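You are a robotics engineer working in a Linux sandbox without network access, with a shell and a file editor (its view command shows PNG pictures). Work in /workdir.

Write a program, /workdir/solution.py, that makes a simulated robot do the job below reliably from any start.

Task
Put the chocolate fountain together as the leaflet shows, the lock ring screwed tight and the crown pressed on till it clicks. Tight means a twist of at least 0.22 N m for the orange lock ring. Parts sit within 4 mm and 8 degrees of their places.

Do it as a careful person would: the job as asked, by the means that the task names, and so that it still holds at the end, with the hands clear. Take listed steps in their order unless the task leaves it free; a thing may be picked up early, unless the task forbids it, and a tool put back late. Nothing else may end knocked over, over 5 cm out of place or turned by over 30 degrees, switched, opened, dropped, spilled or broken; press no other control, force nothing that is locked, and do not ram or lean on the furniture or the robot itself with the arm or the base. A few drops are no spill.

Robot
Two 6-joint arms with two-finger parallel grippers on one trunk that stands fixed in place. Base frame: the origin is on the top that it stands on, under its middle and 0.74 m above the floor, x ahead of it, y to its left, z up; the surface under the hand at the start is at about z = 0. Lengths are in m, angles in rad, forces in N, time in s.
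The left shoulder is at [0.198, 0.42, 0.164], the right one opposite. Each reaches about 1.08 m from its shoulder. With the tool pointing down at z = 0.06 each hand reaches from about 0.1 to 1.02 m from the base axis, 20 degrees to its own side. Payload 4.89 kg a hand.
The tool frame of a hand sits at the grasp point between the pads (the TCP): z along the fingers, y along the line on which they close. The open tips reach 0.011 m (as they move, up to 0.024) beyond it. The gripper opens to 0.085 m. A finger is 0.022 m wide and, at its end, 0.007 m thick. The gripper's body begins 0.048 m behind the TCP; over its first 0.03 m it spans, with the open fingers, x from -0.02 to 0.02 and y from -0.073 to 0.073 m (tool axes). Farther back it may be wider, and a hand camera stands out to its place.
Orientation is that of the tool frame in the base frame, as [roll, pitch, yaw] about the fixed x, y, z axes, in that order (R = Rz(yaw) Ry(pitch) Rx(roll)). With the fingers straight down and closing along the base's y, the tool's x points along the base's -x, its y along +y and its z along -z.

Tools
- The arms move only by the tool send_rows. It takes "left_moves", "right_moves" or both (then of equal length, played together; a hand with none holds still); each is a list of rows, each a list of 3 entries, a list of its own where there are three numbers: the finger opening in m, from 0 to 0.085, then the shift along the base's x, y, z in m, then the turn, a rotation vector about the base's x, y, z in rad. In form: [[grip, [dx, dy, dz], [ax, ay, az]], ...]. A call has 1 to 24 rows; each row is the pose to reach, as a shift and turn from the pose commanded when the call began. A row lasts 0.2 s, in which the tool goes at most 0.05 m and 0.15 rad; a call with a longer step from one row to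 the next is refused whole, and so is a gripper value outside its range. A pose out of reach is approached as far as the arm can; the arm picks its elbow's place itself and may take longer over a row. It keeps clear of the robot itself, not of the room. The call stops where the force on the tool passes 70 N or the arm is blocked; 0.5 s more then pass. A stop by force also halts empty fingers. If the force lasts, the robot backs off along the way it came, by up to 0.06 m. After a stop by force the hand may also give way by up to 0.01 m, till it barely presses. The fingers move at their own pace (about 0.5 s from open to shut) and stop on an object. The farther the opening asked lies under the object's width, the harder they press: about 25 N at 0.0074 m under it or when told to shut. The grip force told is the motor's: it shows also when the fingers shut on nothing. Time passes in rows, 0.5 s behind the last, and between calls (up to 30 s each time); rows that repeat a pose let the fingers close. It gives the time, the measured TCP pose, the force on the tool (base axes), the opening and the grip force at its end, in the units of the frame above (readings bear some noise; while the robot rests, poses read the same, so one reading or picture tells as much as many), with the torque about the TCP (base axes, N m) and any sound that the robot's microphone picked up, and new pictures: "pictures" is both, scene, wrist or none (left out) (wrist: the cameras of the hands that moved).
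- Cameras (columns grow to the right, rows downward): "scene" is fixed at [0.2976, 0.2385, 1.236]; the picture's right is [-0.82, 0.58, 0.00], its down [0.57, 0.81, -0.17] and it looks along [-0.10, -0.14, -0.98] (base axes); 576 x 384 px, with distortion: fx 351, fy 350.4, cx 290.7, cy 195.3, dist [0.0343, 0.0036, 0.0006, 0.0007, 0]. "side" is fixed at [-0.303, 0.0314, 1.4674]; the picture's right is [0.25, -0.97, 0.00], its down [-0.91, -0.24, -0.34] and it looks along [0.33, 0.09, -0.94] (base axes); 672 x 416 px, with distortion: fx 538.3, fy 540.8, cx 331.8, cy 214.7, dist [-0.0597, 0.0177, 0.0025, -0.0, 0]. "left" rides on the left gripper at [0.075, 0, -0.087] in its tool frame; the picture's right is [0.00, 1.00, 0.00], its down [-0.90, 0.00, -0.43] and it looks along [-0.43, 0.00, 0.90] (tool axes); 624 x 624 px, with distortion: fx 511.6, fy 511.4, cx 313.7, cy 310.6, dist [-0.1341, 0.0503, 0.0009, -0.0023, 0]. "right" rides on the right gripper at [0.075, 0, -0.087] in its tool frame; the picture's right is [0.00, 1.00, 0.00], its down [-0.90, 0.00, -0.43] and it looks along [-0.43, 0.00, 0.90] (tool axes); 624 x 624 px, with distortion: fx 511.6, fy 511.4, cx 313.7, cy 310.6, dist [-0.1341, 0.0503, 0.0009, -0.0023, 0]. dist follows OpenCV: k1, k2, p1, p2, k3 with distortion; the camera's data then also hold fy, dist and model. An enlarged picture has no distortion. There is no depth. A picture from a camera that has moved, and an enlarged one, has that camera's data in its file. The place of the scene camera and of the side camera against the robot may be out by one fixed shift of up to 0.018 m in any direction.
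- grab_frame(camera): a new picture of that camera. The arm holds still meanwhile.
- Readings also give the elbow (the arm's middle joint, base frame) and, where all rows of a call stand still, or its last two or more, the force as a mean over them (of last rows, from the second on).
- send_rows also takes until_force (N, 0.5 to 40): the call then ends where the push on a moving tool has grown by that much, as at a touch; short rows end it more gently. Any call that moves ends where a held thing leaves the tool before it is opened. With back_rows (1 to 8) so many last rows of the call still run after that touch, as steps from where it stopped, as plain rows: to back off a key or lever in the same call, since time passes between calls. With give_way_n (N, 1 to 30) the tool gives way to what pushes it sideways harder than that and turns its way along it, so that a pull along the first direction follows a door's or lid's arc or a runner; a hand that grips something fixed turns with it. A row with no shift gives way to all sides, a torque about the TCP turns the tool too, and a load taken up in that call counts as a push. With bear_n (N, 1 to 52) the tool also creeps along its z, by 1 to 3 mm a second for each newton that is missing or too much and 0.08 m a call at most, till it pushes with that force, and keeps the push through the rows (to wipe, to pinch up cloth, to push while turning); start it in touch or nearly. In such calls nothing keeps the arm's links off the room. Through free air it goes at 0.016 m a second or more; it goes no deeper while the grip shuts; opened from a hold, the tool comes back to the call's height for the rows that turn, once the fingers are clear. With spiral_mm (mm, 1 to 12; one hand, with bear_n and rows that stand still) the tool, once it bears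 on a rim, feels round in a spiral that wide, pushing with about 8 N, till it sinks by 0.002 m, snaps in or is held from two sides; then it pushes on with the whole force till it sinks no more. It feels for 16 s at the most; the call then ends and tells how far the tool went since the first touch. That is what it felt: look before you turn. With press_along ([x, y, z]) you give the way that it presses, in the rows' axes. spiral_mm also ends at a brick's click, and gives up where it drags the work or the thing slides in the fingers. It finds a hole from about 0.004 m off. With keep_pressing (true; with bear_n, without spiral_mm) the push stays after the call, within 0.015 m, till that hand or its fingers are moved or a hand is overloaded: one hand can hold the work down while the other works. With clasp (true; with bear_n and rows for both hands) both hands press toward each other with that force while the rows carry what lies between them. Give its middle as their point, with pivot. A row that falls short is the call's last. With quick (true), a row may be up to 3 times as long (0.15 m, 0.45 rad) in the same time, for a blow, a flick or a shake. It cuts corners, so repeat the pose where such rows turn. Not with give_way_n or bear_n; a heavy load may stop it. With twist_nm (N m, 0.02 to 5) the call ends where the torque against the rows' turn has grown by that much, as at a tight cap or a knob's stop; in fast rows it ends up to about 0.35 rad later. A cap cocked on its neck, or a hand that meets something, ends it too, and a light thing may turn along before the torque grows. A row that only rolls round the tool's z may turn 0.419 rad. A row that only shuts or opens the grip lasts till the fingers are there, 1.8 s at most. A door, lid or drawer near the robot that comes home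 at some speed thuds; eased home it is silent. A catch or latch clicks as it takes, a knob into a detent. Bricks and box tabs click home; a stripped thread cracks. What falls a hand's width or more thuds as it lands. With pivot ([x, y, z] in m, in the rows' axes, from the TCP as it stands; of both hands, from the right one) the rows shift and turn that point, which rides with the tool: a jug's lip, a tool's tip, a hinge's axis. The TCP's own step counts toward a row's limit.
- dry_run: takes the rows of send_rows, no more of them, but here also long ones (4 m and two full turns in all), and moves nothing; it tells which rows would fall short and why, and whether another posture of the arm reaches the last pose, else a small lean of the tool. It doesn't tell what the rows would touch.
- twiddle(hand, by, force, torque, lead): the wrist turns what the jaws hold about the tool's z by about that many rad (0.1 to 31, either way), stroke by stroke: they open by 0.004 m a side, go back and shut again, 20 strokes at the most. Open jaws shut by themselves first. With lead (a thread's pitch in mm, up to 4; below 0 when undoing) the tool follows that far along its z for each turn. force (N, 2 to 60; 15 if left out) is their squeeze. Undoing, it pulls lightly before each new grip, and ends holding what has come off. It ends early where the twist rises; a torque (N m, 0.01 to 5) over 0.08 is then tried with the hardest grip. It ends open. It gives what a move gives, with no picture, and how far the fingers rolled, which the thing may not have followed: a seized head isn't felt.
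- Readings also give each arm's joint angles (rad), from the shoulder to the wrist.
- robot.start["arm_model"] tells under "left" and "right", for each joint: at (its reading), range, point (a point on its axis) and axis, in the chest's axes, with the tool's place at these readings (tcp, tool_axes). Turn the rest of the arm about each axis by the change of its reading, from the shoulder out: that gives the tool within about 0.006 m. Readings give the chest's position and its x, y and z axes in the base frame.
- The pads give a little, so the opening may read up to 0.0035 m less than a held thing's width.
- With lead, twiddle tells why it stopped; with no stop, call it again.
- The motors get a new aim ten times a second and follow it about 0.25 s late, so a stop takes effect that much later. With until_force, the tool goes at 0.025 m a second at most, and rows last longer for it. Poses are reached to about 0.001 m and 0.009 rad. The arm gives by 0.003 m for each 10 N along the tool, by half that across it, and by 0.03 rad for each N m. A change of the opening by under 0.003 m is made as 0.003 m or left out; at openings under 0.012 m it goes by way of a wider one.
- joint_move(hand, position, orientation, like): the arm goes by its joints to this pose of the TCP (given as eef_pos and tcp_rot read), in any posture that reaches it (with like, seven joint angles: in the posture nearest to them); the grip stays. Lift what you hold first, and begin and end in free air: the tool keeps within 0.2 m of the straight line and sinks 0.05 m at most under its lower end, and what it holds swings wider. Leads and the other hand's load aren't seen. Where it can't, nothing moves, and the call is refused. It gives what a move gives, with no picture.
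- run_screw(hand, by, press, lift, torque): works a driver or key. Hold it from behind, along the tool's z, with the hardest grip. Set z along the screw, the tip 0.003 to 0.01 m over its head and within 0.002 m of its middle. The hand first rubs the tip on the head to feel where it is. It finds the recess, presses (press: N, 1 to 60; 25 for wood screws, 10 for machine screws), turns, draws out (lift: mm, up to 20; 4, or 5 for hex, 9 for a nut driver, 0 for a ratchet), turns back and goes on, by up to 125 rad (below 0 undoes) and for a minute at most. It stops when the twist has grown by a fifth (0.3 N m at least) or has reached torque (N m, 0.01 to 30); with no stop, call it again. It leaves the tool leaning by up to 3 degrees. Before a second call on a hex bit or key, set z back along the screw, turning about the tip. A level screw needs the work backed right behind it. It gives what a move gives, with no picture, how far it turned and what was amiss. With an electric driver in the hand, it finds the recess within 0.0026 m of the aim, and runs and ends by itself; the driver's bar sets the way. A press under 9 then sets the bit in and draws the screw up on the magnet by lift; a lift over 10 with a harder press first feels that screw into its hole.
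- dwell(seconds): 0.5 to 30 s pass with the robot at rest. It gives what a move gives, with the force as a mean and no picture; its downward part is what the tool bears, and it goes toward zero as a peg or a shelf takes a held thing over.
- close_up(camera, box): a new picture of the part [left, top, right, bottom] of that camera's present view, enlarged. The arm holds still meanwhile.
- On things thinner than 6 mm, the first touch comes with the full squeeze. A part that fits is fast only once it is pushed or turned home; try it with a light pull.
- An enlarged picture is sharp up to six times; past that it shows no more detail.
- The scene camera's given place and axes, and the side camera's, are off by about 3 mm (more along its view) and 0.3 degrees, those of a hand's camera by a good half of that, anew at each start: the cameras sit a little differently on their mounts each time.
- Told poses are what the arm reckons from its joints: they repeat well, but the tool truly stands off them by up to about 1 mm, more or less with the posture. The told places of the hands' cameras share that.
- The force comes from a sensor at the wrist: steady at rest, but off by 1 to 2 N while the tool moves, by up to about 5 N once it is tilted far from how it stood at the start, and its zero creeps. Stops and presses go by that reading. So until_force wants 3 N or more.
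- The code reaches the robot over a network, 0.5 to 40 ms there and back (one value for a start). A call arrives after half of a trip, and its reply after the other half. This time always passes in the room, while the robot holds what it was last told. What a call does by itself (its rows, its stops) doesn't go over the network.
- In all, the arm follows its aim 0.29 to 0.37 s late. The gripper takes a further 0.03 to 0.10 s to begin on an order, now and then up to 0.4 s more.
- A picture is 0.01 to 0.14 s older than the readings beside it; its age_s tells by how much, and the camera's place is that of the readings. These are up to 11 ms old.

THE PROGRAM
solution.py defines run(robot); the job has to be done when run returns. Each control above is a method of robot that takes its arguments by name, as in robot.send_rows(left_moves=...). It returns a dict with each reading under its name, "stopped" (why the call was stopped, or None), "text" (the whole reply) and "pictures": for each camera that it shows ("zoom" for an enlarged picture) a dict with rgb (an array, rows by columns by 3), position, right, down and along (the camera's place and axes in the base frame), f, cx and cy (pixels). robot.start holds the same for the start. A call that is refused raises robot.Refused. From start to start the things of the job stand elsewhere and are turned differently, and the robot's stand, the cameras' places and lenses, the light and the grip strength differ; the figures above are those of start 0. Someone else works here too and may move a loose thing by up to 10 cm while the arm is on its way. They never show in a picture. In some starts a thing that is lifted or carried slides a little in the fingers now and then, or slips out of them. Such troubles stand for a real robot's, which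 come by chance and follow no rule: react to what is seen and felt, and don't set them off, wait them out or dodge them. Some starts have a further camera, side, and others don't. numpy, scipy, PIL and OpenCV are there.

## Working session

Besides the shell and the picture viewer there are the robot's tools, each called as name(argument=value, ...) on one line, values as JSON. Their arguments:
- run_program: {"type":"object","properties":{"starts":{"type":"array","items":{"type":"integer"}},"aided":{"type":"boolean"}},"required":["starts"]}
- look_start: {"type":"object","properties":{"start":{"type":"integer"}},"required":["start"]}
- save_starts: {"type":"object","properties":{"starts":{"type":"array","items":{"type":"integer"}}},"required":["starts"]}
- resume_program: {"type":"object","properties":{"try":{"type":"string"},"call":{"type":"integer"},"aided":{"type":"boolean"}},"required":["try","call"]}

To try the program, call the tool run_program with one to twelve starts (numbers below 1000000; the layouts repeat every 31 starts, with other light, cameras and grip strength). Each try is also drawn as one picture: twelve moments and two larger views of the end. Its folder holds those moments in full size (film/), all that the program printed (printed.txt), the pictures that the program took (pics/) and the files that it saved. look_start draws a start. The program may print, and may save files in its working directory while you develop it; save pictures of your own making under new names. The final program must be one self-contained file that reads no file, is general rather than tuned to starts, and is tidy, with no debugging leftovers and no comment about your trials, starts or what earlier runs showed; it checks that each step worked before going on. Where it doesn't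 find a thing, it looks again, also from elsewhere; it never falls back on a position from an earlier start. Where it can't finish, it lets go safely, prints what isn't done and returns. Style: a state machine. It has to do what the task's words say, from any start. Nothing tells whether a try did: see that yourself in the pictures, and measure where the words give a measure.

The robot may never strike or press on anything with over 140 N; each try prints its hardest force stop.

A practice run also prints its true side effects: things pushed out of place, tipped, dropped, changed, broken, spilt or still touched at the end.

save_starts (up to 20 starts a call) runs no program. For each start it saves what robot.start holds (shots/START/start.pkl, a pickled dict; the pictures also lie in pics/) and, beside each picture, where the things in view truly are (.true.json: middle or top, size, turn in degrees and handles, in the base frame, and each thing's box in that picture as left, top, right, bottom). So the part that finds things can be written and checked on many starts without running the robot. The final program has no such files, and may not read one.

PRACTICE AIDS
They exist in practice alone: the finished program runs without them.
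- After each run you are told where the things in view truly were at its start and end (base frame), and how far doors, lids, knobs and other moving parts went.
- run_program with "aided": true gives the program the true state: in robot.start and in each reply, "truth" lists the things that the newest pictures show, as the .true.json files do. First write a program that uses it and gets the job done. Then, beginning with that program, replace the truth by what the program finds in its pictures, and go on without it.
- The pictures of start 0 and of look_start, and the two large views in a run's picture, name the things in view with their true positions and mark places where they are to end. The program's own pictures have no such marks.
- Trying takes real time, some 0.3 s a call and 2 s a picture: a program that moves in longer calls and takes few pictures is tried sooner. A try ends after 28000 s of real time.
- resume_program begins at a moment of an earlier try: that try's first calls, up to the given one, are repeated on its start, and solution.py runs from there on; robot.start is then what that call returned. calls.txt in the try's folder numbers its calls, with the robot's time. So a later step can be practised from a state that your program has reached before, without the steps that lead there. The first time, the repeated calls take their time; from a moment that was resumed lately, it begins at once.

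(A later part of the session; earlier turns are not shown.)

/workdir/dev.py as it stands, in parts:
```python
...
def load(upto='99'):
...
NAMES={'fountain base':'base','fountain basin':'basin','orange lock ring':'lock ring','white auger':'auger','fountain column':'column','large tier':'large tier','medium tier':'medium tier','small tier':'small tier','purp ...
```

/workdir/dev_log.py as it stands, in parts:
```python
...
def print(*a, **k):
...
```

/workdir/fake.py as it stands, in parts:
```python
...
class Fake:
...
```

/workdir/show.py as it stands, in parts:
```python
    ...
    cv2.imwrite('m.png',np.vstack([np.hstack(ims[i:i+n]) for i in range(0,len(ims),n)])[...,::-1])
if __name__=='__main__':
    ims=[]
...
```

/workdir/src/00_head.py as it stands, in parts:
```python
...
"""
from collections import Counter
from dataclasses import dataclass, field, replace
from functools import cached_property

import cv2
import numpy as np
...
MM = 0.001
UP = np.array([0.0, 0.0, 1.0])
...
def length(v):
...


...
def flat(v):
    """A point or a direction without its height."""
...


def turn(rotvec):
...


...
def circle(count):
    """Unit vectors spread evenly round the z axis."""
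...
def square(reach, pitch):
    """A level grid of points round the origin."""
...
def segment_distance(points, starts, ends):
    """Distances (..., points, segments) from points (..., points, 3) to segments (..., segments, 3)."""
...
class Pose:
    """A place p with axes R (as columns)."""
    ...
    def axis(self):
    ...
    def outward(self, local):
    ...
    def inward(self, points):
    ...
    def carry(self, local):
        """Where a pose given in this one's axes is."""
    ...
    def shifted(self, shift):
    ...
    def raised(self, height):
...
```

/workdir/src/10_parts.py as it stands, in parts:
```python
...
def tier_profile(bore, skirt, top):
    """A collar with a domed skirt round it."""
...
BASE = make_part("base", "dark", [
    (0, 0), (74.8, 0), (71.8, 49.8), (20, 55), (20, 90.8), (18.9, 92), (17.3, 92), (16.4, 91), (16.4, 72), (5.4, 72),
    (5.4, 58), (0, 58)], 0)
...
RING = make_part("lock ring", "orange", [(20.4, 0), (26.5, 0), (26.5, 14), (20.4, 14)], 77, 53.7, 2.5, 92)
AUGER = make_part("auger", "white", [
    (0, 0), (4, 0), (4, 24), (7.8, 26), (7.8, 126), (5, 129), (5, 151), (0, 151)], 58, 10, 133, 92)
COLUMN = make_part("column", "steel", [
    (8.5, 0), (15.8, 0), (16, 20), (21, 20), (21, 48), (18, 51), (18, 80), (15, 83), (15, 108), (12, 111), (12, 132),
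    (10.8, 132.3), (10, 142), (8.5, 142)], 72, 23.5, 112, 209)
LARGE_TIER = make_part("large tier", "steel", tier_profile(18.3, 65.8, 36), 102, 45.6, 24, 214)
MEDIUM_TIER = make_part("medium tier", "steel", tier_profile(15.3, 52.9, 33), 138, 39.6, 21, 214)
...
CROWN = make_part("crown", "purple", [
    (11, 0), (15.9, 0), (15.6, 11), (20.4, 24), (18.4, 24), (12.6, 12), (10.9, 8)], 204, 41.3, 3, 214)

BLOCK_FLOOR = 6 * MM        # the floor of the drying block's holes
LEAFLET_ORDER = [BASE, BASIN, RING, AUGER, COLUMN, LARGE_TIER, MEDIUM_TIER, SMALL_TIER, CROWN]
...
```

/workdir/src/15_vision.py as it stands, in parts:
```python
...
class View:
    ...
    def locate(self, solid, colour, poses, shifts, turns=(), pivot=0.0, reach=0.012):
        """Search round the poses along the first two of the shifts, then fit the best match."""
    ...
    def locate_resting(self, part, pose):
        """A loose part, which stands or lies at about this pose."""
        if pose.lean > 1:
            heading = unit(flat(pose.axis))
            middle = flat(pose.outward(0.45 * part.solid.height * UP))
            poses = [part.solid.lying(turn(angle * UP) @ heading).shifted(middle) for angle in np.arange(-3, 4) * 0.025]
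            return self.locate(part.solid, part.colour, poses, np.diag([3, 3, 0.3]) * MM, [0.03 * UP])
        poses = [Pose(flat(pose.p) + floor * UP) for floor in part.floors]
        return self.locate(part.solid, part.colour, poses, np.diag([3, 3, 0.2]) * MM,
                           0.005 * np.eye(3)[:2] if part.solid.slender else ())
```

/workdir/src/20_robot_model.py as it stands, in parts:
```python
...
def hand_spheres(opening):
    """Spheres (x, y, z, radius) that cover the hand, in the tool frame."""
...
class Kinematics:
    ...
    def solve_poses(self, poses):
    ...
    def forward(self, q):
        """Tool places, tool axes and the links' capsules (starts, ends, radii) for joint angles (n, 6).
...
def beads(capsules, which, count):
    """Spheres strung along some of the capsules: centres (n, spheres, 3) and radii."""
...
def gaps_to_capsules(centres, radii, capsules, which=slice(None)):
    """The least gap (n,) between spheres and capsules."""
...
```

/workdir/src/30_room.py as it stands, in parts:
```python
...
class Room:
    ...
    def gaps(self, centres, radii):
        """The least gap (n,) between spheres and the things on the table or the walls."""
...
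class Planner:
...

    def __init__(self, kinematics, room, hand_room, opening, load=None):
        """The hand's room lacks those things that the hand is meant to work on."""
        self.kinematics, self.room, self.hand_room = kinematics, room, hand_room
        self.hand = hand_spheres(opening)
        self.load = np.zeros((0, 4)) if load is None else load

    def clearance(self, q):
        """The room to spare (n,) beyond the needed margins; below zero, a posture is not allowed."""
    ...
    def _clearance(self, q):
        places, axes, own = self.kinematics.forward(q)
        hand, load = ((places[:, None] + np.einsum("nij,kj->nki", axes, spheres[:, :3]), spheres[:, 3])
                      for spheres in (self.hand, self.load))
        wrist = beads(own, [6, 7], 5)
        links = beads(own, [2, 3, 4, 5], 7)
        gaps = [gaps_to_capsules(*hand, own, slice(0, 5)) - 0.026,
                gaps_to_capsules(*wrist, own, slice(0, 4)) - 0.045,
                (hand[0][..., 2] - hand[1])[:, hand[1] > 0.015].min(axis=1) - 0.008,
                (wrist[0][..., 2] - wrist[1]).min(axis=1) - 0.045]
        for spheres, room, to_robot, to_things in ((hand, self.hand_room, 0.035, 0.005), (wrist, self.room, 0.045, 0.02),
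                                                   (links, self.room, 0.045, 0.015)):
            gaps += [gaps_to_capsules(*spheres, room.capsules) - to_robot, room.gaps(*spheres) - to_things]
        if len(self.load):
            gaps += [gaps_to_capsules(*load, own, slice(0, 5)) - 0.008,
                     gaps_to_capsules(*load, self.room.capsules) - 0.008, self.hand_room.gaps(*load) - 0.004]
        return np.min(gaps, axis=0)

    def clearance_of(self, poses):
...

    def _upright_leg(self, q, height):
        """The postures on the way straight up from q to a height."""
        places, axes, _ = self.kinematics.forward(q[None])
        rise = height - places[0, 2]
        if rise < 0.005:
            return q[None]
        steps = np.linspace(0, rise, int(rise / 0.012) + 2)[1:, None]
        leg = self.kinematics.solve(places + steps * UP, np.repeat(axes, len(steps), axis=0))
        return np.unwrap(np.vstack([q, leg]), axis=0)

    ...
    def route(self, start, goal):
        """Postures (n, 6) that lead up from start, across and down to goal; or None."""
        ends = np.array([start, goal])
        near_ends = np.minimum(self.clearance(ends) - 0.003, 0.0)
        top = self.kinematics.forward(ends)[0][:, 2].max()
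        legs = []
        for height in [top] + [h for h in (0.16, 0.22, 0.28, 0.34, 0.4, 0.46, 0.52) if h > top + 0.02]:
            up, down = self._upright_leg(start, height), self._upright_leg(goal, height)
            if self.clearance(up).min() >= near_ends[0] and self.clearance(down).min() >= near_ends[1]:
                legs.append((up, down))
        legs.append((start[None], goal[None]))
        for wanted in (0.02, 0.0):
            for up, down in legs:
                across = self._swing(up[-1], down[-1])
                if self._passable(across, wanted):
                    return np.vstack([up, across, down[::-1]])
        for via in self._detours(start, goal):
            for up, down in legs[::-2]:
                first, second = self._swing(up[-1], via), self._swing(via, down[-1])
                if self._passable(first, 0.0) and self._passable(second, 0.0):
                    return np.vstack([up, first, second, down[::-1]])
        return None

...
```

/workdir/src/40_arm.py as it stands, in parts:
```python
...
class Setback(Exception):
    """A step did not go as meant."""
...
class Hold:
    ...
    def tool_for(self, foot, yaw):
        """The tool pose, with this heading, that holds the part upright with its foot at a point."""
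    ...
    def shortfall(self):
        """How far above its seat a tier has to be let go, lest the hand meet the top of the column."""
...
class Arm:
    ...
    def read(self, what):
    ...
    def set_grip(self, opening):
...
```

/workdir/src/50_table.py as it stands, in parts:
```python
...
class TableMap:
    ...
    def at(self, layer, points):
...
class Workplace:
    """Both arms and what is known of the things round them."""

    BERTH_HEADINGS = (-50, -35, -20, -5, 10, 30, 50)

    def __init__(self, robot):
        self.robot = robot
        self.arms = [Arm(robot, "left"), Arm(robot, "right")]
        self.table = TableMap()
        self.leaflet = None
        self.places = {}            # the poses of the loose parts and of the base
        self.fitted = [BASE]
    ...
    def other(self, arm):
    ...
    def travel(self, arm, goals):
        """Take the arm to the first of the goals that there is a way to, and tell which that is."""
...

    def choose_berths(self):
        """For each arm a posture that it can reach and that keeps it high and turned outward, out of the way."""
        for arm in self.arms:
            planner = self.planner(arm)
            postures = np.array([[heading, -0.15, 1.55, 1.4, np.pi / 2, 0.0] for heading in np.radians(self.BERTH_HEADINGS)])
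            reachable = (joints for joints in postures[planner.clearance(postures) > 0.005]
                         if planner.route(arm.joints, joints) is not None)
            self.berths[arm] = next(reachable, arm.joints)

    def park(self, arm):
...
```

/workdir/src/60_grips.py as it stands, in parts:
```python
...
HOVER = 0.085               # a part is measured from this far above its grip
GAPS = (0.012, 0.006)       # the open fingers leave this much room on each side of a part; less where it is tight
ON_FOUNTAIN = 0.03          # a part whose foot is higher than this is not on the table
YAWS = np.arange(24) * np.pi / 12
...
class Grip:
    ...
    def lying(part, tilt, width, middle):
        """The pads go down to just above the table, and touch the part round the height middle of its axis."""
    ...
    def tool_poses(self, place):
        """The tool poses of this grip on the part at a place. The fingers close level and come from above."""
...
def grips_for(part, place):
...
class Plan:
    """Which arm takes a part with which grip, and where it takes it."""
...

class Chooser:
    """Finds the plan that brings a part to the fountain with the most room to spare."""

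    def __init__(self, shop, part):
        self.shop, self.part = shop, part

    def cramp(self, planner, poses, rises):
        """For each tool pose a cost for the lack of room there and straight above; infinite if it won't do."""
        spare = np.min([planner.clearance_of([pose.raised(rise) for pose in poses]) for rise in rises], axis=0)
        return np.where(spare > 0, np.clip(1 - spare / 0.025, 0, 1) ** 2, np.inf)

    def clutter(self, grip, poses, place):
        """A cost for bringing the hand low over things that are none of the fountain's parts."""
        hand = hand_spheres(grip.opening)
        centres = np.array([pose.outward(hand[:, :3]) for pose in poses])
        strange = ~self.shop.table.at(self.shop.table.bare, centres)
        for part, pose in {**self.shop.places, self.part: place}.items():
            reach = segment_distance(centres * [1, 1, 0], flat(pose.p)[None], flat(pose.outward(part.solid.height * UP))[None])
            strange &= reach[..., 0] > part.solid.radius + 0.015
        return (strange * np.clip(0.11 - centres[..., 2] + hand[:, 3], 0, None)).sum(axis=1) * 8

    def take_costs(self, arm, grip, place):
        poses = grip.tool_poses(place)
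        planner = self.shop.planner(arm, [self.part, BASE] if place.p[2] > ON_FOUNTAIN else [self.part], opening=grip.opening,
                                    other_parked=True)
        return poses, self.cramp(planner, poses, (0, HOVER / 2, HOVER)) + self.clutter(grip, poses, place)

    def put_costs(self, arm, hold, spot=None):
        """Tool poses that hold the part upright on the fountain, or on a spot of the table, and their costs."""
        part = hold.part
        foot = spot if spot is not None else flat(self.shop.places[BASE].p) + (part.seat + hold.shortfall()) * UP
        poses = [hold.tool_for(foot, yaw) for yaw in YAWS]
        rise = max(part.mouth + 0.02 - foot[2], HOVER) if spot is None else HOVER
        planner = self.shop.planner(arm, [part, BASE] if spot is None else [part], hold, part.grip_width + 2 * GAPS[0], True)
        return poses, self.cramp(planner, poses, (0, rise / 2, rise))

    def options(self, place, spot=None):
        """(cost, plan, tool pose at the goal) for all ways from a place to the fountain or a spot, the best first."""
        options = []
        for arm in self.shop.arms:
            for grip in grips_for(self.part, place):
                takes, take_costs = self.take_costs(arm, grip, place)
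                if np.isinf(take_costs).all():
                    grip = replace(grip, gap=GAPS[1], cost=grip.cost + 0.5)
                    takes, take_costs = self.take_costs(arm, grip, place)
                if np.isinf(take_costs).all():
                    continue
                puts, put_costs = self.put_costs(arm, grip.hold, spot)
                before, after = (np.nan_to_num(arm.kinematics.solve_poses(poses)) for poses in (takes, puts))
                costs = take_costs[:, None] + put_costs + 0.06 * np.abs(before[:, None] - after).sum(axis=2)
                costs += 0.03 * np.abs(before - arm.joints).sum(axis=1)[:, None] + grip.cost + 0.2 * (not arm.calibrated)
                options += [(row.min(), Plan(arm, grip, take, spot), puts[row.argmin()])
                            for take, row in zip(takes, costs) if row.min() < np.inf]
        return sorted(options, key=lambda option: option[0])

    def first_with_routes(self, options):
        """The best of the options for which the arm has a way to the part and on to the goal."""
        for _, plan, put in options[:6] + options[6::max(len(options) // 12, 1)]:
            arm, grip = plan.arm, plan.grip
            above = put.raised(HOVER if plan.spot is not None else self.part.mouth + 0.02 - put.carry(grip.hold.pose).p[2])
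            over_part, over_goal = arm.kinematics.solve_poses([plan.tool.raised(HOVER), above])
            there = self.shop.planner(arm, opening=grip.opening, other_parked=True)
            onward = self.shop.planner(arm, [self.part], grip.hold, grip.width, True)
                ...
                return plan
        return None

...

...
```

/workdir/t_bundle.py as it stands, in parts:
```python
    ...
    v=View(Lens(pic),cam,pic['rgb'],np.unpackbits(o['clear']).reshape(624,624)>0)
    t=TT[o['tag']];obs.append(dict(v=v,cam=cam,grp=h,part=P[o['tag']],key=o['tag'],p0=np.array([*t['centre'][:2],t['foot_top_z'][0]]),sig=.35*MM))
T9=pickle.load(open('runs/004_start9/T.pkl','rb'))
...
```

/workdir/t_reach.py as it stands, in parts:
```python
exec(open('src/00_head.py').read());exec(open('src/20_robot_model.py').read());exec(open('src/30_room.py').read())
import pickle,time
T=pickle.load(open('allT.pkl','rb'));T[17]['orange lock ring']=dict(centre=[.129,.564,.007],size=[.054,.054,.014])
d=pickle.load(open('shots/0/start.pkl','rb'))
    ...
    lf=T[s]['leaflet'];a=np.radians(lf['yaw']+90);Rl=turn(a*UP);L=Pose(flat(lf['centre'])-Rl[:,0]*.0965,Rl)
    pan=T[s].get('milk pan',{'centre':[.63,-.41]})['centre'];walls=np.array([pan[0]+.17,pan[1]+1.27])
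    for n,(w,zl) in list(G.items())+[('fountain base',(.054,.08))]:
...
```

```bash
cd /workdir
python3 - <<'E'
import re
def sub(f,a,b,n=1):
    s=open(f).read(); assert s.count(a)>=1,(f,a); open(f,'w').write(s.replace(a,b) if n==0 else s.replace(a,b,n))
sub('src/00_head.py','from collections import Counter\n','from collections import Counter\nfrom copy import copy\n')
sub('src/10_parts.py','(4, 24), (7.8, 26), (7.8, 126), (5, 129)','(4, 25), (7.9, 35), (7.9, 121), (5, 129)')
sub('src/10_parts.py','tier_profile(18.3, 65.8, 36), 102,','tier_profile(18.3, 65.8, 36), 103.3,')
sub('src/15_vision.py','''        poses = [Pose(flat(pose.p) + floor * UP) for floor in part.floors]
        return self.locate(part.solid, part.colour, poses, np.diag([3, 3, 0.2]) * MM,
                           0.005 * np.eye(3)[:2] if part.solid.slender else ())
''','''        shifts, turns = np.diag([3, 3, 0.2]) * MM, 0.005 * np.eye(3)[:2] if part.solid.slender else ()
        return max((self.locate(part.solid, part.colour, [Pose(flat(pose.p) + floor * UP)], shifts, turns)
                    for floor in part.floors), key=lambda match: match.merit)
''')
sub('src/30_room.py','''(wrist, self.room, 0.045, 0.02),
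                                                   (links, self.room, 0.045, 0.015)):''','''(wrist, self.room, 0.045, 0.03),
                                                   (links, self.room, 0.045, 0.033)):''')
sub('src/30_room.py','''slice(0, 5)) - 0.008,
                     gaps_to_capsules(*load, self.room.capsules) - 0.008,''','''slice(0, 5)) - 0.026,
                     gaps_to_capsules(*load, self.room.capsules) - 0.026,''')
sub('src/50_table.py','BERTH_HEADINGS = (-50, -35, -20, -5, 10, 30, 50)','BERTH_HEADINGS = (-50, -35, -20, -70, -5, -90, 10, 30, 45, 60)')
sub('src/50_table.py','''    def choose_berths(self):
        """For each arm a posture that it can reach and that keeps it high and turned outward, out of the way."""
        for arm in self.arms:
            planner = self.planner(arm)
            postures = np.array([[heading, -0.15, 1.55, 1.4, np.pi / 2, 0.0] for heading in np.radians(self.BERTH_HEADINGS)])
            reachable = (joints for joints in postures[planner.clearance(postures) > 0.005]
                         if planner.route(arm.joints, joints) is not None)
            self.berths[arm] = next(reachable, arm.joints)
''','''    def foreseen(self, part):
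        """The workplace as it will be at a part's turn."""
        later = copy(self)
        later.fitted = LEAFLET_ORDER[:LEAFLET_ORDER.index(part)]
        later.places = {other: pose for other, pose in self.places.items() if other not in later.fitted[1:]}
        return later

    def free_berths(self, arm):
        """Postures within the arm's reach that keep it high and out of the way, also of the growing fountain."""
        now, later = self.planner(arm), self.foreseen(CROWN).planner(arm)
        postures = np.array([[heading, -0.15, 1.55, 1.4, np.pi / 2, 0.0] for heading in np.radians(self.BERTH_HEADINGS)])
        free = np.minimum(now.clearance(postures), later.clearance(postures)) > 0.002
        return (joints for joints in postures[free] if now.route(arm.joints, joints) is not None)

    def choose_berths(self):
        for arm in self.arms:
            self.berths[arm] = next(self.free_berths(arm), arm.joints)

    def berthings(self):
        """Set the berths in each of the possible ways in turn, the best first."""
        self.choose_berths()
        yield
        for berths in zip_longest(*(islice(self.free_berths(arm), 1, None) for arm in self.arms)):
            self.berths.update({arm: berth for arm, berth in zip(self.arms, berths) if berth is not None})
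            yield
''')
sub('src/00_head.py','from functools import cached_property\n','from functools import cached_property\nfrom itertools import islice, zip_longest\n')

s=open('src/60_grips.py').read()
i=s.index('class Chooser:')
s=s[:i]+'''class Chooser:
    """Finds the plan that brings a part to the fountain with the most room to spare."""

    def __init__(self, shop, part):
        self.shop, self.part = shop, part

    @staticmethod
    def cramp(planner, poses, rises):
        """For each tool pose a cost for the lack of room at these heights above it; infinite if it won't do."""
        spare = np.min([planner.clearance_of([pose.raised(rise) for pose in poses]) for rise in rises], axis=0)
        return np.where(spare > 0, np.clip(1 - spare / 0.025, 0, 1) ** 2, np.inf)

    def clutter(self, grip, poses, place):
        """A cost for bringing the hand low over things that are none of the fountain's parts."""
        hand = hand_spheres(grip.opening)
        centres = np.array([pose.outward(hand[:, :3]) for pose in poses])
        strange = ~self.shop.table.at(self.shop.table.bare, centres)
        for part, pose in {**self.shop.places, self.part: place}.items():
            foot, top = flat(pose.p), flat(pose.outward(part.solid.height * UP))
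            strange &= segment_distance(centres * [1, 1, 0], foot[None], top[None])[..., 0] > part.solid.radius + 0.015
        return (strange * np.clip(0.11 - centres[..., 2] + hand[:, 3], 0, None)).sum(axis=1) * 8

    def take_costs(self, arm, grip, place):
        """Tool poses that take the part from a place, and their costs."""
        poses = grip.tool_poses(place)
        handled = [self.part, BASE] if place.p[2] > ON_FOUNTAIN else [self.part]
        empty, loaded = (self.shop.planner(arm, handled, hold, opening, other_parked=True)
                         for hold, opening in ((None, grip.opening), (grip.hold, grip.width)))
        cramp = np.maximum(self.cramp(empty, poses, (0, HOVER / 2, HOVER)), self.cramp(loaded, poses, (HOVER / 2, HOVER)))
        return poses, cramp + self.clutter(grip, poses, place)

    def put_costs(self, arm, hold, spot=None):
        """Tool poses that hold the part upright on the fountain, or on a spot of the table, and their costs."""
        part = self.part
        foot = spot if spot is not None else self.shop.places[BASE].p + (part.seat + hold.shortfall()) * UP
        poses = [hold.tool_for(foot, yaw) for yaw in YAWS]
        rise = max(part.mouth + 0.02 - foot[2], HOVER) if spot is None else HOVER
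        handled = [part, BASE] if spot is None else [part]
        planner = self.shop.planner(arm, handled, hold, part.grip_width + 2 * GAPS[0], other_parked=True)
        return poses, self.cramp(planner, poses, (0, rise / 2, rise))

    def takings(self, place):
        """(arm, grip, tool poses, costs) for each grip with which an arm can take the part from a place."""
        takings = []
        for arm in self.shop.arms:
            for wide in grips_for(self.part, place):
                for grip in (wide, replace(wide, gap=GAPS[1], cost=wide.cost + 0.5)):
                    poses, costs = self.take_costs(arm, grip, place)
                    if np.isfinite(costs).any():
                        takings.append((arm, grip, poses, costs))
                        break
        return takings

    def options(self, takings, spot):
        """(plan, tool pose at the goal) for all ways on to the fountain or to a spot, the best first."""
        options = []
        for arm, grip, takes, take_costs in takings:
            puts, put_costs = self.put_costs(arm, grip.hold, spot)
            before, after = (np.nan_to_num(arm.kinematics.solve_poses(poses)) for poses in (takes, puts))
            costs = take_costs[:, None] + put_costs + 0.06 * np.abs(before[:, None] - after).sum(axis=2)
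            costs += 0.03 * np.abs(before - arm.joints).sum(axis=1)[:, None] + grip.cost + 0.2 * (not arm.calibrated)
            options += [(row.min(), Plan(arm, grip, take, spot), puts[row.argmin()])
                        for take, row in zip(takes, costs) if row.min() < np.inf]
        return [option[1:] for option in sorted(options, key=lambda option: option[0])]

    def plan(self, takings, spot=None, from_here=True):
        """The best plan for which the arm has a way from the part to the goal, and from where it is to the part."""
        options = self.options(takings, spot)
        for arm in sorted(self.shop.arms, key=lambda arm: bool(options) and arm is not options[0][0].arm):
            own = [(plan, put) for plan, put in options if plan.arm is arm]
            for plan, put in own[:3] + own[3::max(len(own) // 5, 1)]:
                grip = plan.grip
                rise = HOVER if spot is not None else self.part.mouth + 0.02 - put.carry(grip.hold.pose).p[2]
                over_part, over_goal = arm.kinematics.solve_poses([plan.tool.raised(HOVER), put.raised(rise)])
                there = self.shop.planner(arm, opening=grip.opening, other_parked=True)
                onward = self.shop.planner(arm, [self.part], grip.hold, grip.width, other_parked=True)
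                if onward.route(over_part, over_goal) is None:
                    continue
                if not from_here or there.route(arm.joints, over_part) is not None:
                    return plan
        return None

    def free_spots(self):
        """Bare places on the table with room round them, the most central first."""
        table, radius = self.shop.table, self.part.solid.radius
        spots = table.points[::5, ::5][table.work_area[::5, ::5] > 0.5]
        spots = spots[table.at(table.bare, spots[:, None] + (radius + 0.015) * square(1, 0.4)).all(axis=1)]
        posts = self.shop.posts([self.part])
        room = (length(spots[:, None, :2] - posts[:, :2]) - posts[:, 2]).min(axis=1) - radius
        order = np.argsort(length(spots - [0.35, 0.05, 0]) - 2 * np.minimum(room, 0.08))
        return spots[order][room[order] > 0.025]

    def direct(self, from_here=True):
        """A plan that takes the part straight to the fountain, or None. A lying column has to be stood up first."""
        place = self.shop.places[self.part]
        if self.part is COLUMN and place.lean > 1:
            return None
        plans = (self.plan(self.takings(place), None, from_here) for _ in self.shop.berthings())
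        return next(filter(None, plans), None)

    def by_way_of_spot(self):
        """A plan that takes the part to a spot from where it can go to the fountain at its turn, or None."""
        later = Chooser(self.shop.foreseen(self.part), self.part)
        for _ in self.shop.berthings() if self.part is not AUGER else ():
            takings = self.takings(self.shop.places[self.part])
            for spot in self.free_spots()[:20] if takings else ():
                plan = self.plan(takings, spot)
                if plan and later.plan(later.takings(Pose(spot)), from_here=False):
                    return plan
        return None


def next_plan(shop):
    """The plan for the part whose turn it is. Before the fountain grows, parts that it would cut off are moved."""
    for part in LEAFLET_ORDER[2:] if shop.fitted == [BASE] else ():
        if part in shop.places and not Chooser(shop.foreseen(part), part).direct(from_here=False):
            plan = Chooser(shop, part).by_way_of_spot()
            if plan:
                return plan
    chooser = Chooser(shop, LEAFLET_ORDER[len(shop.fitted)])
    plan = chooser.direct() or chooser.by_way_of_spot()
    if plan is None:
        raise Setback("no arm can bring it to the fountain")
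    return plan
'''
open('src/60_grips.py','w').write(s)
E
cat > t_plan.py <<'E'
"""plans for every part of every layout, from the truth; argv: [m<seed>] layouts  (m: the target is moved 4-10 cm before it is taken)"""
from dev import *;load('60')
import fake
from multiprocessing import Pool
P={p.name:p for p in LEAFLET_ORDER}
A=pickle.load(open('allT.pkl','rb'))
def shop_for(k):
    T=A[k];f=fake.Fake(k,Kinematics);w=Workplace(f);w.table.bare[:]=True
    for n,t in T.items():
        if n in NAMES:
            p=P[NAMES[n]];c=np.array([*t['centre'][:2],0])
            w.places[p]=Pose(c+t['foot_top_z'][0]*UP) if not t['tilt'] else p.solid.lying(np.array([.44,-.9,0])).shifted(c)
    if k==17:w.places[RING]=Pose(np.array([.129,.564,0]))
    l=T['leaflet'];R=turn(np.radians(l['yaw']+90)*UP);w.leaflet=Pose(np.array([*l['centre'][:2],0])-R@[.0965,0,0],R)
    for n in ('drying block','milk pan','leaflet'):
        t=T[n];q=Pose(np.array([*t['centre'][:2],0]),turn(np.radians(t['yaw'])*UP)).inward(w.table.points)
        w.table.bare&=~((abs(q[...,0])<t['size'][0]/2)&(abs(q[...,1])<t['size'][1]/2))
    w.bounds=np.array([[-1,-.75],[.78,.84]])
    return w
def displace(w,part,rng):
    if part is AUGER or w.places[part].p[2]>0.003 or w.places[part].lean>1: return
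    for _ in range(100):
        a=rng.uniform(0,6.3);p=w.places[part].p+rng.uniform(.04,.1)*np.array([np.cos(a),np.sin(a),0]);r=part.solid.radius
        posts=np.vstack([w.posts([part]),[[.06,.42,.08,0],[.06,-.42,.08,0],[0,0,.06,0]]])
        if (length(posts[:,:2]-p[:2])-posts[:,2]).min()>r+.015 and p[0]>0 and -.55<p[1]<.7 and w.table.at(w.table.bare,p+(r+.015)*circle(12)).all():
            w.places[part]=Pose(p);return
def one(job):
    k,seed=job
    w=shop_for(k);line=f'{k:2d}';t0=time.time();rng=np.random.default_rng([k,seed or 0]);moved=set()
    for a in w.arms+w.arms[:1]: w.choose_berths();w.park(a)
    while len(w.fitted)<9:
        turn_of=LEAFLET_ORDER[len(w.fitted)]
        if seed and turn_of not in moved: displace(w,turn_of,rng);moved.add(turn_of)
        try: plan=next_plan(w)
        except Setback as e: line+=f' | {turn_of.name[:3]} NONE {w.places[turn_of].p[:2].round(3)}';w.places.pop(turn_of);w.fitted.append(turn_of);continue
        part=plan.grip.part;c=Chooser(w,part)
        a=plan.arm;a.calibrated=True;w.park(w.other(a));a.set_grip(plan.grip.opening);w.travel(a,[plan.tool.raised(HOVER)])
        cost=c.take_costs(a,plan.grip,w.places[part])[1].min();del w.places[part];a.hold=plan.grip.hold
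        poses,costs=c.put_costs(a,a.hold,plan.spot);o=np.argsort(costs);up=HOVER if plan.spot is not None else part.mouth+.02-poses[0].carry(a.hold.pose).p[2]
        a.set_grip(plan.grip.width);w.travel(a,[poses[i].raised(up) for i in o if costs[i]<9]);a.hold=None
        tilt=np.degrees(np.arctan2(plan.grip.tool.axis[0],-plan.grip.tool.axis[2]))
        b=np.degrees(w.berths[w.other(a)][0])
        line+=f' | {part.name[:3]} {a.name[0]}{tilt:+3.0f}'+(f' {cost:.1f}/{costs.min():.1f}' if cost+costs.min()>.9 else '')+(f' b{b:.0f}' if abs(b+50)>1 else '')+('' if plan.spot is None else f' via {plan.spot[:2].round(2)}')
        if plan.spot is None: w.fitted.append(part)
        else: w.places[part]=Pose(plan.spot)
    if not seed or 'NONE' in line or 'via' in line or os.environ.get('V'): print(line,f'{time.time()-t0:.0f}s',seed or '',flush=True)
def safe(job):
    try: one(job)
    except Exception as e:
        import traceback;print(job,'EXC',traceback.format_exc()[-400:])
if __name__=='__main__':
    seeds=[int(a[1:]) for a in sys.argv[1:] if a[0]=='m'] or [None]
    Pool(2).map(safe,[(k,s) for s in seeds for k in [int(a) for a in sys.argv[1:] if a[0]!='m'] or range(31)],1)
E
OMP_NUM_THREADS=1 timeout 560 python3 t_plan.py
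```

```text
(0, None) EXC dir/t_plan.py", line 48, in safe
    try: one(job)
         ~~~^^^^^
  File "/workdir/t_plan.py", line 29, in one
    w=shop_for(k);line=f'{k:2d}';t0=time.time();rng=np.random.default_rng([k,seed or 0]);moved=set()
  File "/workdir/t_plan.py", line 16, in shop_for
    t=T[n];q=Pose(np.array([*t['centre'][:2],0]),turn(np.radians(t['yaw'])*UP)).inward(w.table.points)
      ~^^^
KeyError: 'milk pan'

 2 | bas l-18 | loc l -9 | aug l +9 | col l +9 | lar l-37 | med l -9 | sma r-18 | cro l -9 13s 
 1 | bas l -9 | loc l-18 | aug l +9 | col r +0 | lar r-37 | med r -9 | sma r-28 | cro l-18 13s 
 3 | bas l-18 | loc l -9 | aug l +9 | col l+20 | lar r-37 | med r -9 | sma r-28 | cro r -9 13s 
 4 | bas l -9 | loc l-18 | aug l +9 | col l +9 | lar r-37 | med r -9 | sma r-18 | cro r -9 14s 
 5 | bas l-18 | loc l -9 | aug l +9 | col l +9 | lar l-37 | med l -9 | sma r-28 | cro r -9 13s 
 6 | bas l -9 | loc l-18 | aug l +9 | col l +9 | lar l-37 | med l -9 | sma r-18 | cro r -9 13s 
 7 | bas l -9 | loc l-28 | aug l +9 | col l +9 | lar r-37 | med r -9 | sma r-28 | cro l -9 13s 
 9 | bas l-18 | loc l -9 | aug l +9 | col l +9 | lar l-37 | med l -9 | sma r -9 | cro r -9 13s 
 8 | bas l -9 | loc l-37 | aug l +0 | col l +9 | lar l-37 | med l -9 | sma NONE [ 0.116 -0.058] | cro l -9 41s 
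11 | bas l -9 | loc l-37 | aug l +9 | col l +9 | lar r-37 | med r -9 | sma r-18 | cro l -9 14s 
12 | bas l -9 | loc l-28 | aug l +9 | col l +9 | lar l-37 | med l -9 | sma r -9 | cro l-18 14s 
13 | bas l-28 | loc l-28 | aug l +9 | col l +9 | lar l-37 | med l -9 | sma r-18 | cro r -9 14s 
14 | bas l -9 | loc l -9 | aug l +9 | col l +9 | lar l-37 | med l -9 | sma r -9 | cro l -9 14s 
15 | bas l -9 | loc l -9 | aug l +9 | col l +9 | lar l-37 | med l -9 | sma r -9 | cro r -9 15s 
16 | bas r -9 | loc l -9 | aug l +9 | col l +9 | lar r-37 | med r-18 | sma r -9 | cro r-18 14s 
10 | loc l-28 via [0.4  0.15] | bas l-18 | loc l -9 | aug l +9 | col l+20 | lar l-37 | med l -9 | sma r -9 b-5 | cro l -9 103s 
17 | bas l -9 | loc l-28 | aug l +9 | col l +9 | lar l-37 | med l -9 | sma l -9 | cro l -9 13s 
18 | col r+60 1.0/0.0 via [0.5 0. ] | bas r -9 | loc r -9 | aug r +9 | col r +9 | lar r-37 | med r -9 | sma r-18 | cro l-28 18s 
19 | bas l -9 | loc l-18 | aug l +9 | col l +9 | lar l-37 | med l -9 | sma r-28 | cro l-28 14s 
20 | bas l -9 | loc l -9 | aug l +9 | col l +9 | lar l-37 | med l -9 | sma r-18 | cro r -9 14s 
21 | bas l -9 | loc l -9 | aug l +9 | col l +9 | lar l-37 | med l -9 | sma r -9 | cro r -9 14s 
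22 | bas l -9 | loc l -9 | aug l +9 | col l +9 | lar l-37 | med l -9 | sma r -9 | cro l -9 14s 
23 | bas l-18 | loc l-28 | aug l +9 | col l +9 | lar l-37 | med l -9 | sma r -9 | cro r -9 14s 
24 | bas l -9 | loc l -9 | aug l +9 | col l +0 | lar l-37 | med l-18 | sma r-28 | cro l-18 14s 
25 | bas l -9 | loc l-18 | aug l +9 | col l +9 | lar l-37 | med l -9 | sma r-28 | cro l -9 14s 
27 | bas l-18 | loc l-37 | aug l +9 | col l +9 | lar l-37 | med l -9 | sma r-18 | cro l -9 13s 
28 | bas l-18 | loc l -9 | aug l +9 | col l +9 | lar l-37 | med l -9 | sma r -9 | cro r -9 14s 
26 | bas l -9 | loc l-37 | aug l +9 | col l +9 | lar NONE [ 0.173 -0.024] | med l -9 | sma r -9 | cro r -9 44s 
30 | bas l -9 | loc l -9 | aug l +9 | col l +9 | lar l-37 | med l -9 | sma l -9 | cro l -9 13s 
29 | loc l-37 via [0.45 0.  ] | cro l-18 via [0.25 0.15] | bas l -9 | loc l -9 | aug l +9 | col l +9 | lar l-37 | med l -9 | sma r-42 b45 | cro r+20 0.6/0.6 b45 via [0.3  0.05] | cro l -9 143s 
```

```bash
cd /workdir && cat > ed.py <<'E'
def sub(f,a,b,n=1):
    s=open(f).read(); assert s.count(a)>=1,(f,a); open(f,'w').write(s.replace(a,b) if n==0 else s.replace(a,b,n))
E
python3 - <<'E'
from ed import sub
sub('src/30_room.py','''            gaps += [gaps_to_capsules(*load, own, slice(0, 5)) - 0.026,
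                     gaps_to_capsules(*load, self.room.capsules) - 0.026, self.hand_room.gaps(*load) - 0.004]
''','''            mast, other_arm = slice(len(MAST)), slice(len(MAST), None)
            gaps += [gaps_to_capsules(*load, own, slice(0, 5)) - 0.02, self.hand_room.gaps(*load) - 0.004,
                     gaps_to_capsules(*load, self.room.capsules, other_arm) - 0.02,
                     gaps_to_capsules(*load, self.room.capsules, mast)]
''')
sub('t_plan.py',"        t=T[n];q=","        if n not in T: continue\n        t=T[n];q=")
E
OMP_NUM_THREADS=1 timeout 560 python3 t_plan.py 0 8 26 29 10
```

```text
 8 | bas l -9 | loc l-37 | aug l +0 | col l +9 | lar l-37 | med l -9 | sma l-28 | cro l -9 14s 
 0 | bas l-18 | loc l-28 | aug l +9 | col l+20 | lar l-37 | med l -9 | sma r-18 | cro l -9 15s 
26 | bas l -9 | loc l-37 | aug l +9 | col l +9 | lar l-37 | med l -9 | sma r -9 | cro r -9 14s 
10 | loc l-28 via [0.4  0.15] | bas l-18 | loc l -9 | aug l +9 | col l+20 | lar l-37 | med l -9 | sma r -9 b-5 | cro l -9 102s 
29 | loc l-37 via [0.45 0.  ] | cro l-18 via [0.25 0.15] | bas l -9 | loc l -9 | aug l +9 | col l +9 | lar l-37 | med l -9 | sma r-42 b45 | cro r+20 0.6/0.6 b45 via [0.3  0.05] | cro l -9 140s 
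```

```bash
cd /workdir && python3 - <<'E'
from ed import sub
sub('src/30_room.py','''(links, self.room, 0.045, 0.033)):''','''(links, self.room, 0.045, self.LINK_MARGIN)):''')
sub('src/30_room.py','''    def __init__(self, kinematics, room, hand_room, opening, load=None):''','''    LINK_MARGIN = 0.033

    def __init__(self, kinematics, room, hand_room, opening, load=None):''')
sub('src/30_room.py','''    def _upright_leg(self''','''    def barred(self, a, b):
        """Does something by the arm's foot keep its shoulder from swinging between the postures a and b?"""
        headings = np.arange(-np.pi, np.pi, 0.03)
        shoulders = beads(self.kinematics.forward(np.outer(headings, np.eye(6)[0]))[2], [2], 7)
        blocked = headings[self.room.gaps(*shoulders) < self.LINK_MARGIN - 0.001]
        low, high = np.minimum(a[..., 0], b[..., 0]) + 0.1, np.maximum(a[..., 0], b[..., 0]) - 0.1
        return np.searchsorted(blocked, low) < np.searchsorted(blocked, high)

    def _upright_leg(self''')
sub('src/30_room.py','''        ends = np.array([start, goal])
''','''        if self.barred(start, goal):
            return None
        ends = np.array([start, goal])
''')
sub('src/50_table.py','''    def foreseen(self, part):
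        """The workplace as it will be at a part's turn."""
        later = copy(self)
        later.fitted = LEAFLET_ORDER[:LEAFLET_ORDER.index(part)]
''','''    def foreseen(self, part, done=False):
        """The workplace as it will be when a part's turn has come, or when it is done."""
        later = copy(self)
        later.fitted = LEAFLET_ORDER[:LEAFLET_ORDER.index(part) + done]
''')
sub('src/50_table.py','self.foreseen(CROWN).planner(arm)','self.foreseen(CROWN, done=True).planner(arm)')
sub('src/60_grips.py','''        handled = [part, BASE] if spot is None else [part]
        planner = self.shop.planner(arm,''','''        shop, handled = (self.shop.foreseen(part, done=True), [BASE]) if spot is None else (self.shop, [part])
        planner = shop.planner(arm,''')
sub('src/60_grips.py','''    def options(self, takings, spot):''','''    def options(self, takings, spot, from_here):''')
sub('src/60_grips.py','''            options += [(row.min()''','''            barred = self.shop.planner(arm, [self.part]).barred
            costs[barred(before[:, None], after) | from_here & barred(arm.joints, after)] = np.inf
            options += [(row.min()''')
sub('src/60_grips.py','''        options = self.options(takings, spot)
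        for arm in sorted(self.shop.arms, key=lambda arm: bool(options) and arm is not options[0][0].arm):
            own = [(plan, put) for plan, put in options if plan.arm is arm]
            for plan, put in own[:3] + own[3::max(len(own) // 5, 1)]:
                grip = plan.grip
                rise = HOVER if spot is not None else self.part.mouth + 0.02 - put.carry(grip.hold.pose).p[2]
                over_part, over_goal = arm.kinematics.solve_poses([plan.tool.raised(HOVER), put.raised(rise)])
                there = self.shop.planner(arm, opening=grip.opening, other_parked=True)
                onward = self.shop.planner(arm, [self.part], grip.hold, grip.width, other_parked=True)
                if onward.route(over_part, over_goal) is None:
                    continue
                if not from_here or there.route(arm.joints, over_part) is not None:
                    return plan
        return None
''','''        options = self.options(takings, spot, from_here)
        for plan, put in options[:4] + options[4::max(len(options) // 8, 1)]:
            arm, grip = plan.arm, plan.grip
            rise = HOVER if spot is not None else self.part.mouth + 0.02 - put.carry(grip.hold.pose).p[2]
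            over_part, over_goal = arm.kinematics.solve_poses([plan.tool.raised(HOVER), put.raised(rise)])
            there = self.shop.planner(arm, opening=grip.opening, other_parked=True)
            onward = self.shop.planner(arm, [self.part], grip.hold, grip.width, other_parked=True)
            if onward.route(over_part, over_goal) is not None and (
                    not from_here or there.route(arm.joints, over_part) is not None):
                return plan
        return None
''')
E
OMP_NUM_THREADS=1 timeout 560 python3 t_plan.py 29 10 18 0
```

```text
10 | loc l-28 via [0.4  0.15] | bas l-18 | loc l -9 | aug l +9 | col l+20 | lar l-37 | med l -9 | sma r -9 b-5 | cro l -9 23s 
18 | col r+60 1.0/0.0 via [0.5 0. ] | bas r -9 | loc r -9 | aug r +9 | col r +9 | lar r-37 | med r -9 | sma r-18 | cro l-28 20s 
 0 | bas l-18 | loc l-28 | aug l +9 | col l+20 | lar l-37 | med l -9 | sma r-18 | cro l -9 16s 
29 | loc l-37 via [0.45 0.  ] | cro l-18 via [0.25 0.15] | bas l -9 | loc l -9 | aug l +9 | col l +9 | lar l-37 | med l -9 | sma r-42 b45 | cro l-18 0.8/0.6 b69 via [0.3  0.05] | cro l -9 69s 
```

```bash
cd /workdir && python3 - <<'E'
from ed import sub
sub('src/50_table.py','''    BERTH_HEADINGS = (-50, -35, -20, -70, -5, -90, 10, 30, 45, 60)
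''','''    # Joint angles that keep an arm out of the way: turned outward, or else drawn up high.
    BERTHS = np.array([[np.radians(heading), -0.15, elbow, elbow - 0.15, np.pi / 2, 0.0]
                       for elbow, headings in ((1.55, (-50, -35, -70)), (1.0, (-20, -90, -5, 15, 35, 50))) for heading in headings])
''')
sub('src/50_table.py','''        """Postures within the arm's reach that keep it high and out of the way, also of the growing fountain."""''','''        """The berths that the arm has a way to, and that the fountain will not grow into."""''')
sub('src/50_table.py','''        postures = np.array([[heading, -0.15, 1.55, 1.4, np.pi / 2, 0.0] for heading in np.radians(self.BERTH_HEADINGS)])
        free = np.minimum(now.clearance(postures), later.clearance(postures)) > 0.002
        return (joints for joints in postures[free] if''','''        free = np.minimum(now.clearance(self.BERTHS), later.clearance(self.BERTHS)) > 0.002
        return (joints for joints in self.BERTHS[free] if''')
E
OMP_NUM_THREADS=1 timeout 560 python3 t_plan.py 29 10; OMP_NUM_THREADS=1 timeout 500 python3 t_plan.py m1
```

```text
10 | loc l-28 via [0.4  0.15] | bas l-18 | loc l -9 | aug l +9 | col l+20 | lar l-37 | med l -9 | sma r -9 b-5 | cro r -9 b-5 22s 
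29 | loc l-37 via [0.45 0.  ] | cro l-18 via [0.25 0.15] | bas l -9 | loc l -9 | aug l +9 | col l +9 | lar l-37 | med l -9 | sma r-28 b35 | cro r -9 b35 41s 
 3 | bas l -9 | loc l -9 | aug l +9 | col NONE [ 0.11  -0.265] | lar r-37 | med r -9 | sma r -9 | cro r -9 54s 1
10 | loc l-28 via [0.4  0.15] | bas l -9 | loc l -9 | aug l +9 | col r+20 b-5 | lar l-37 | med r -9 b-5 | sma r-18 b-5 | cro r -9 b-5 23s 1
18 | col r+60 1.0/0.0 via [0.5 0. ] | bas r -9 | loc r +0 | aug r +9 | col r +9 | lar r-37 | med r -9 | sma r-18 | cro l -9 23s 1
29 | loc l-37 via [0.45 0.  ] | cro l-18 via [0.25 0.15] | bas l -9 | loc l-18 | aug l +9 | col l +9 | lar l-37 | med l-18 | sma r-18 b35 | cro r-18 b35 41s 1
```

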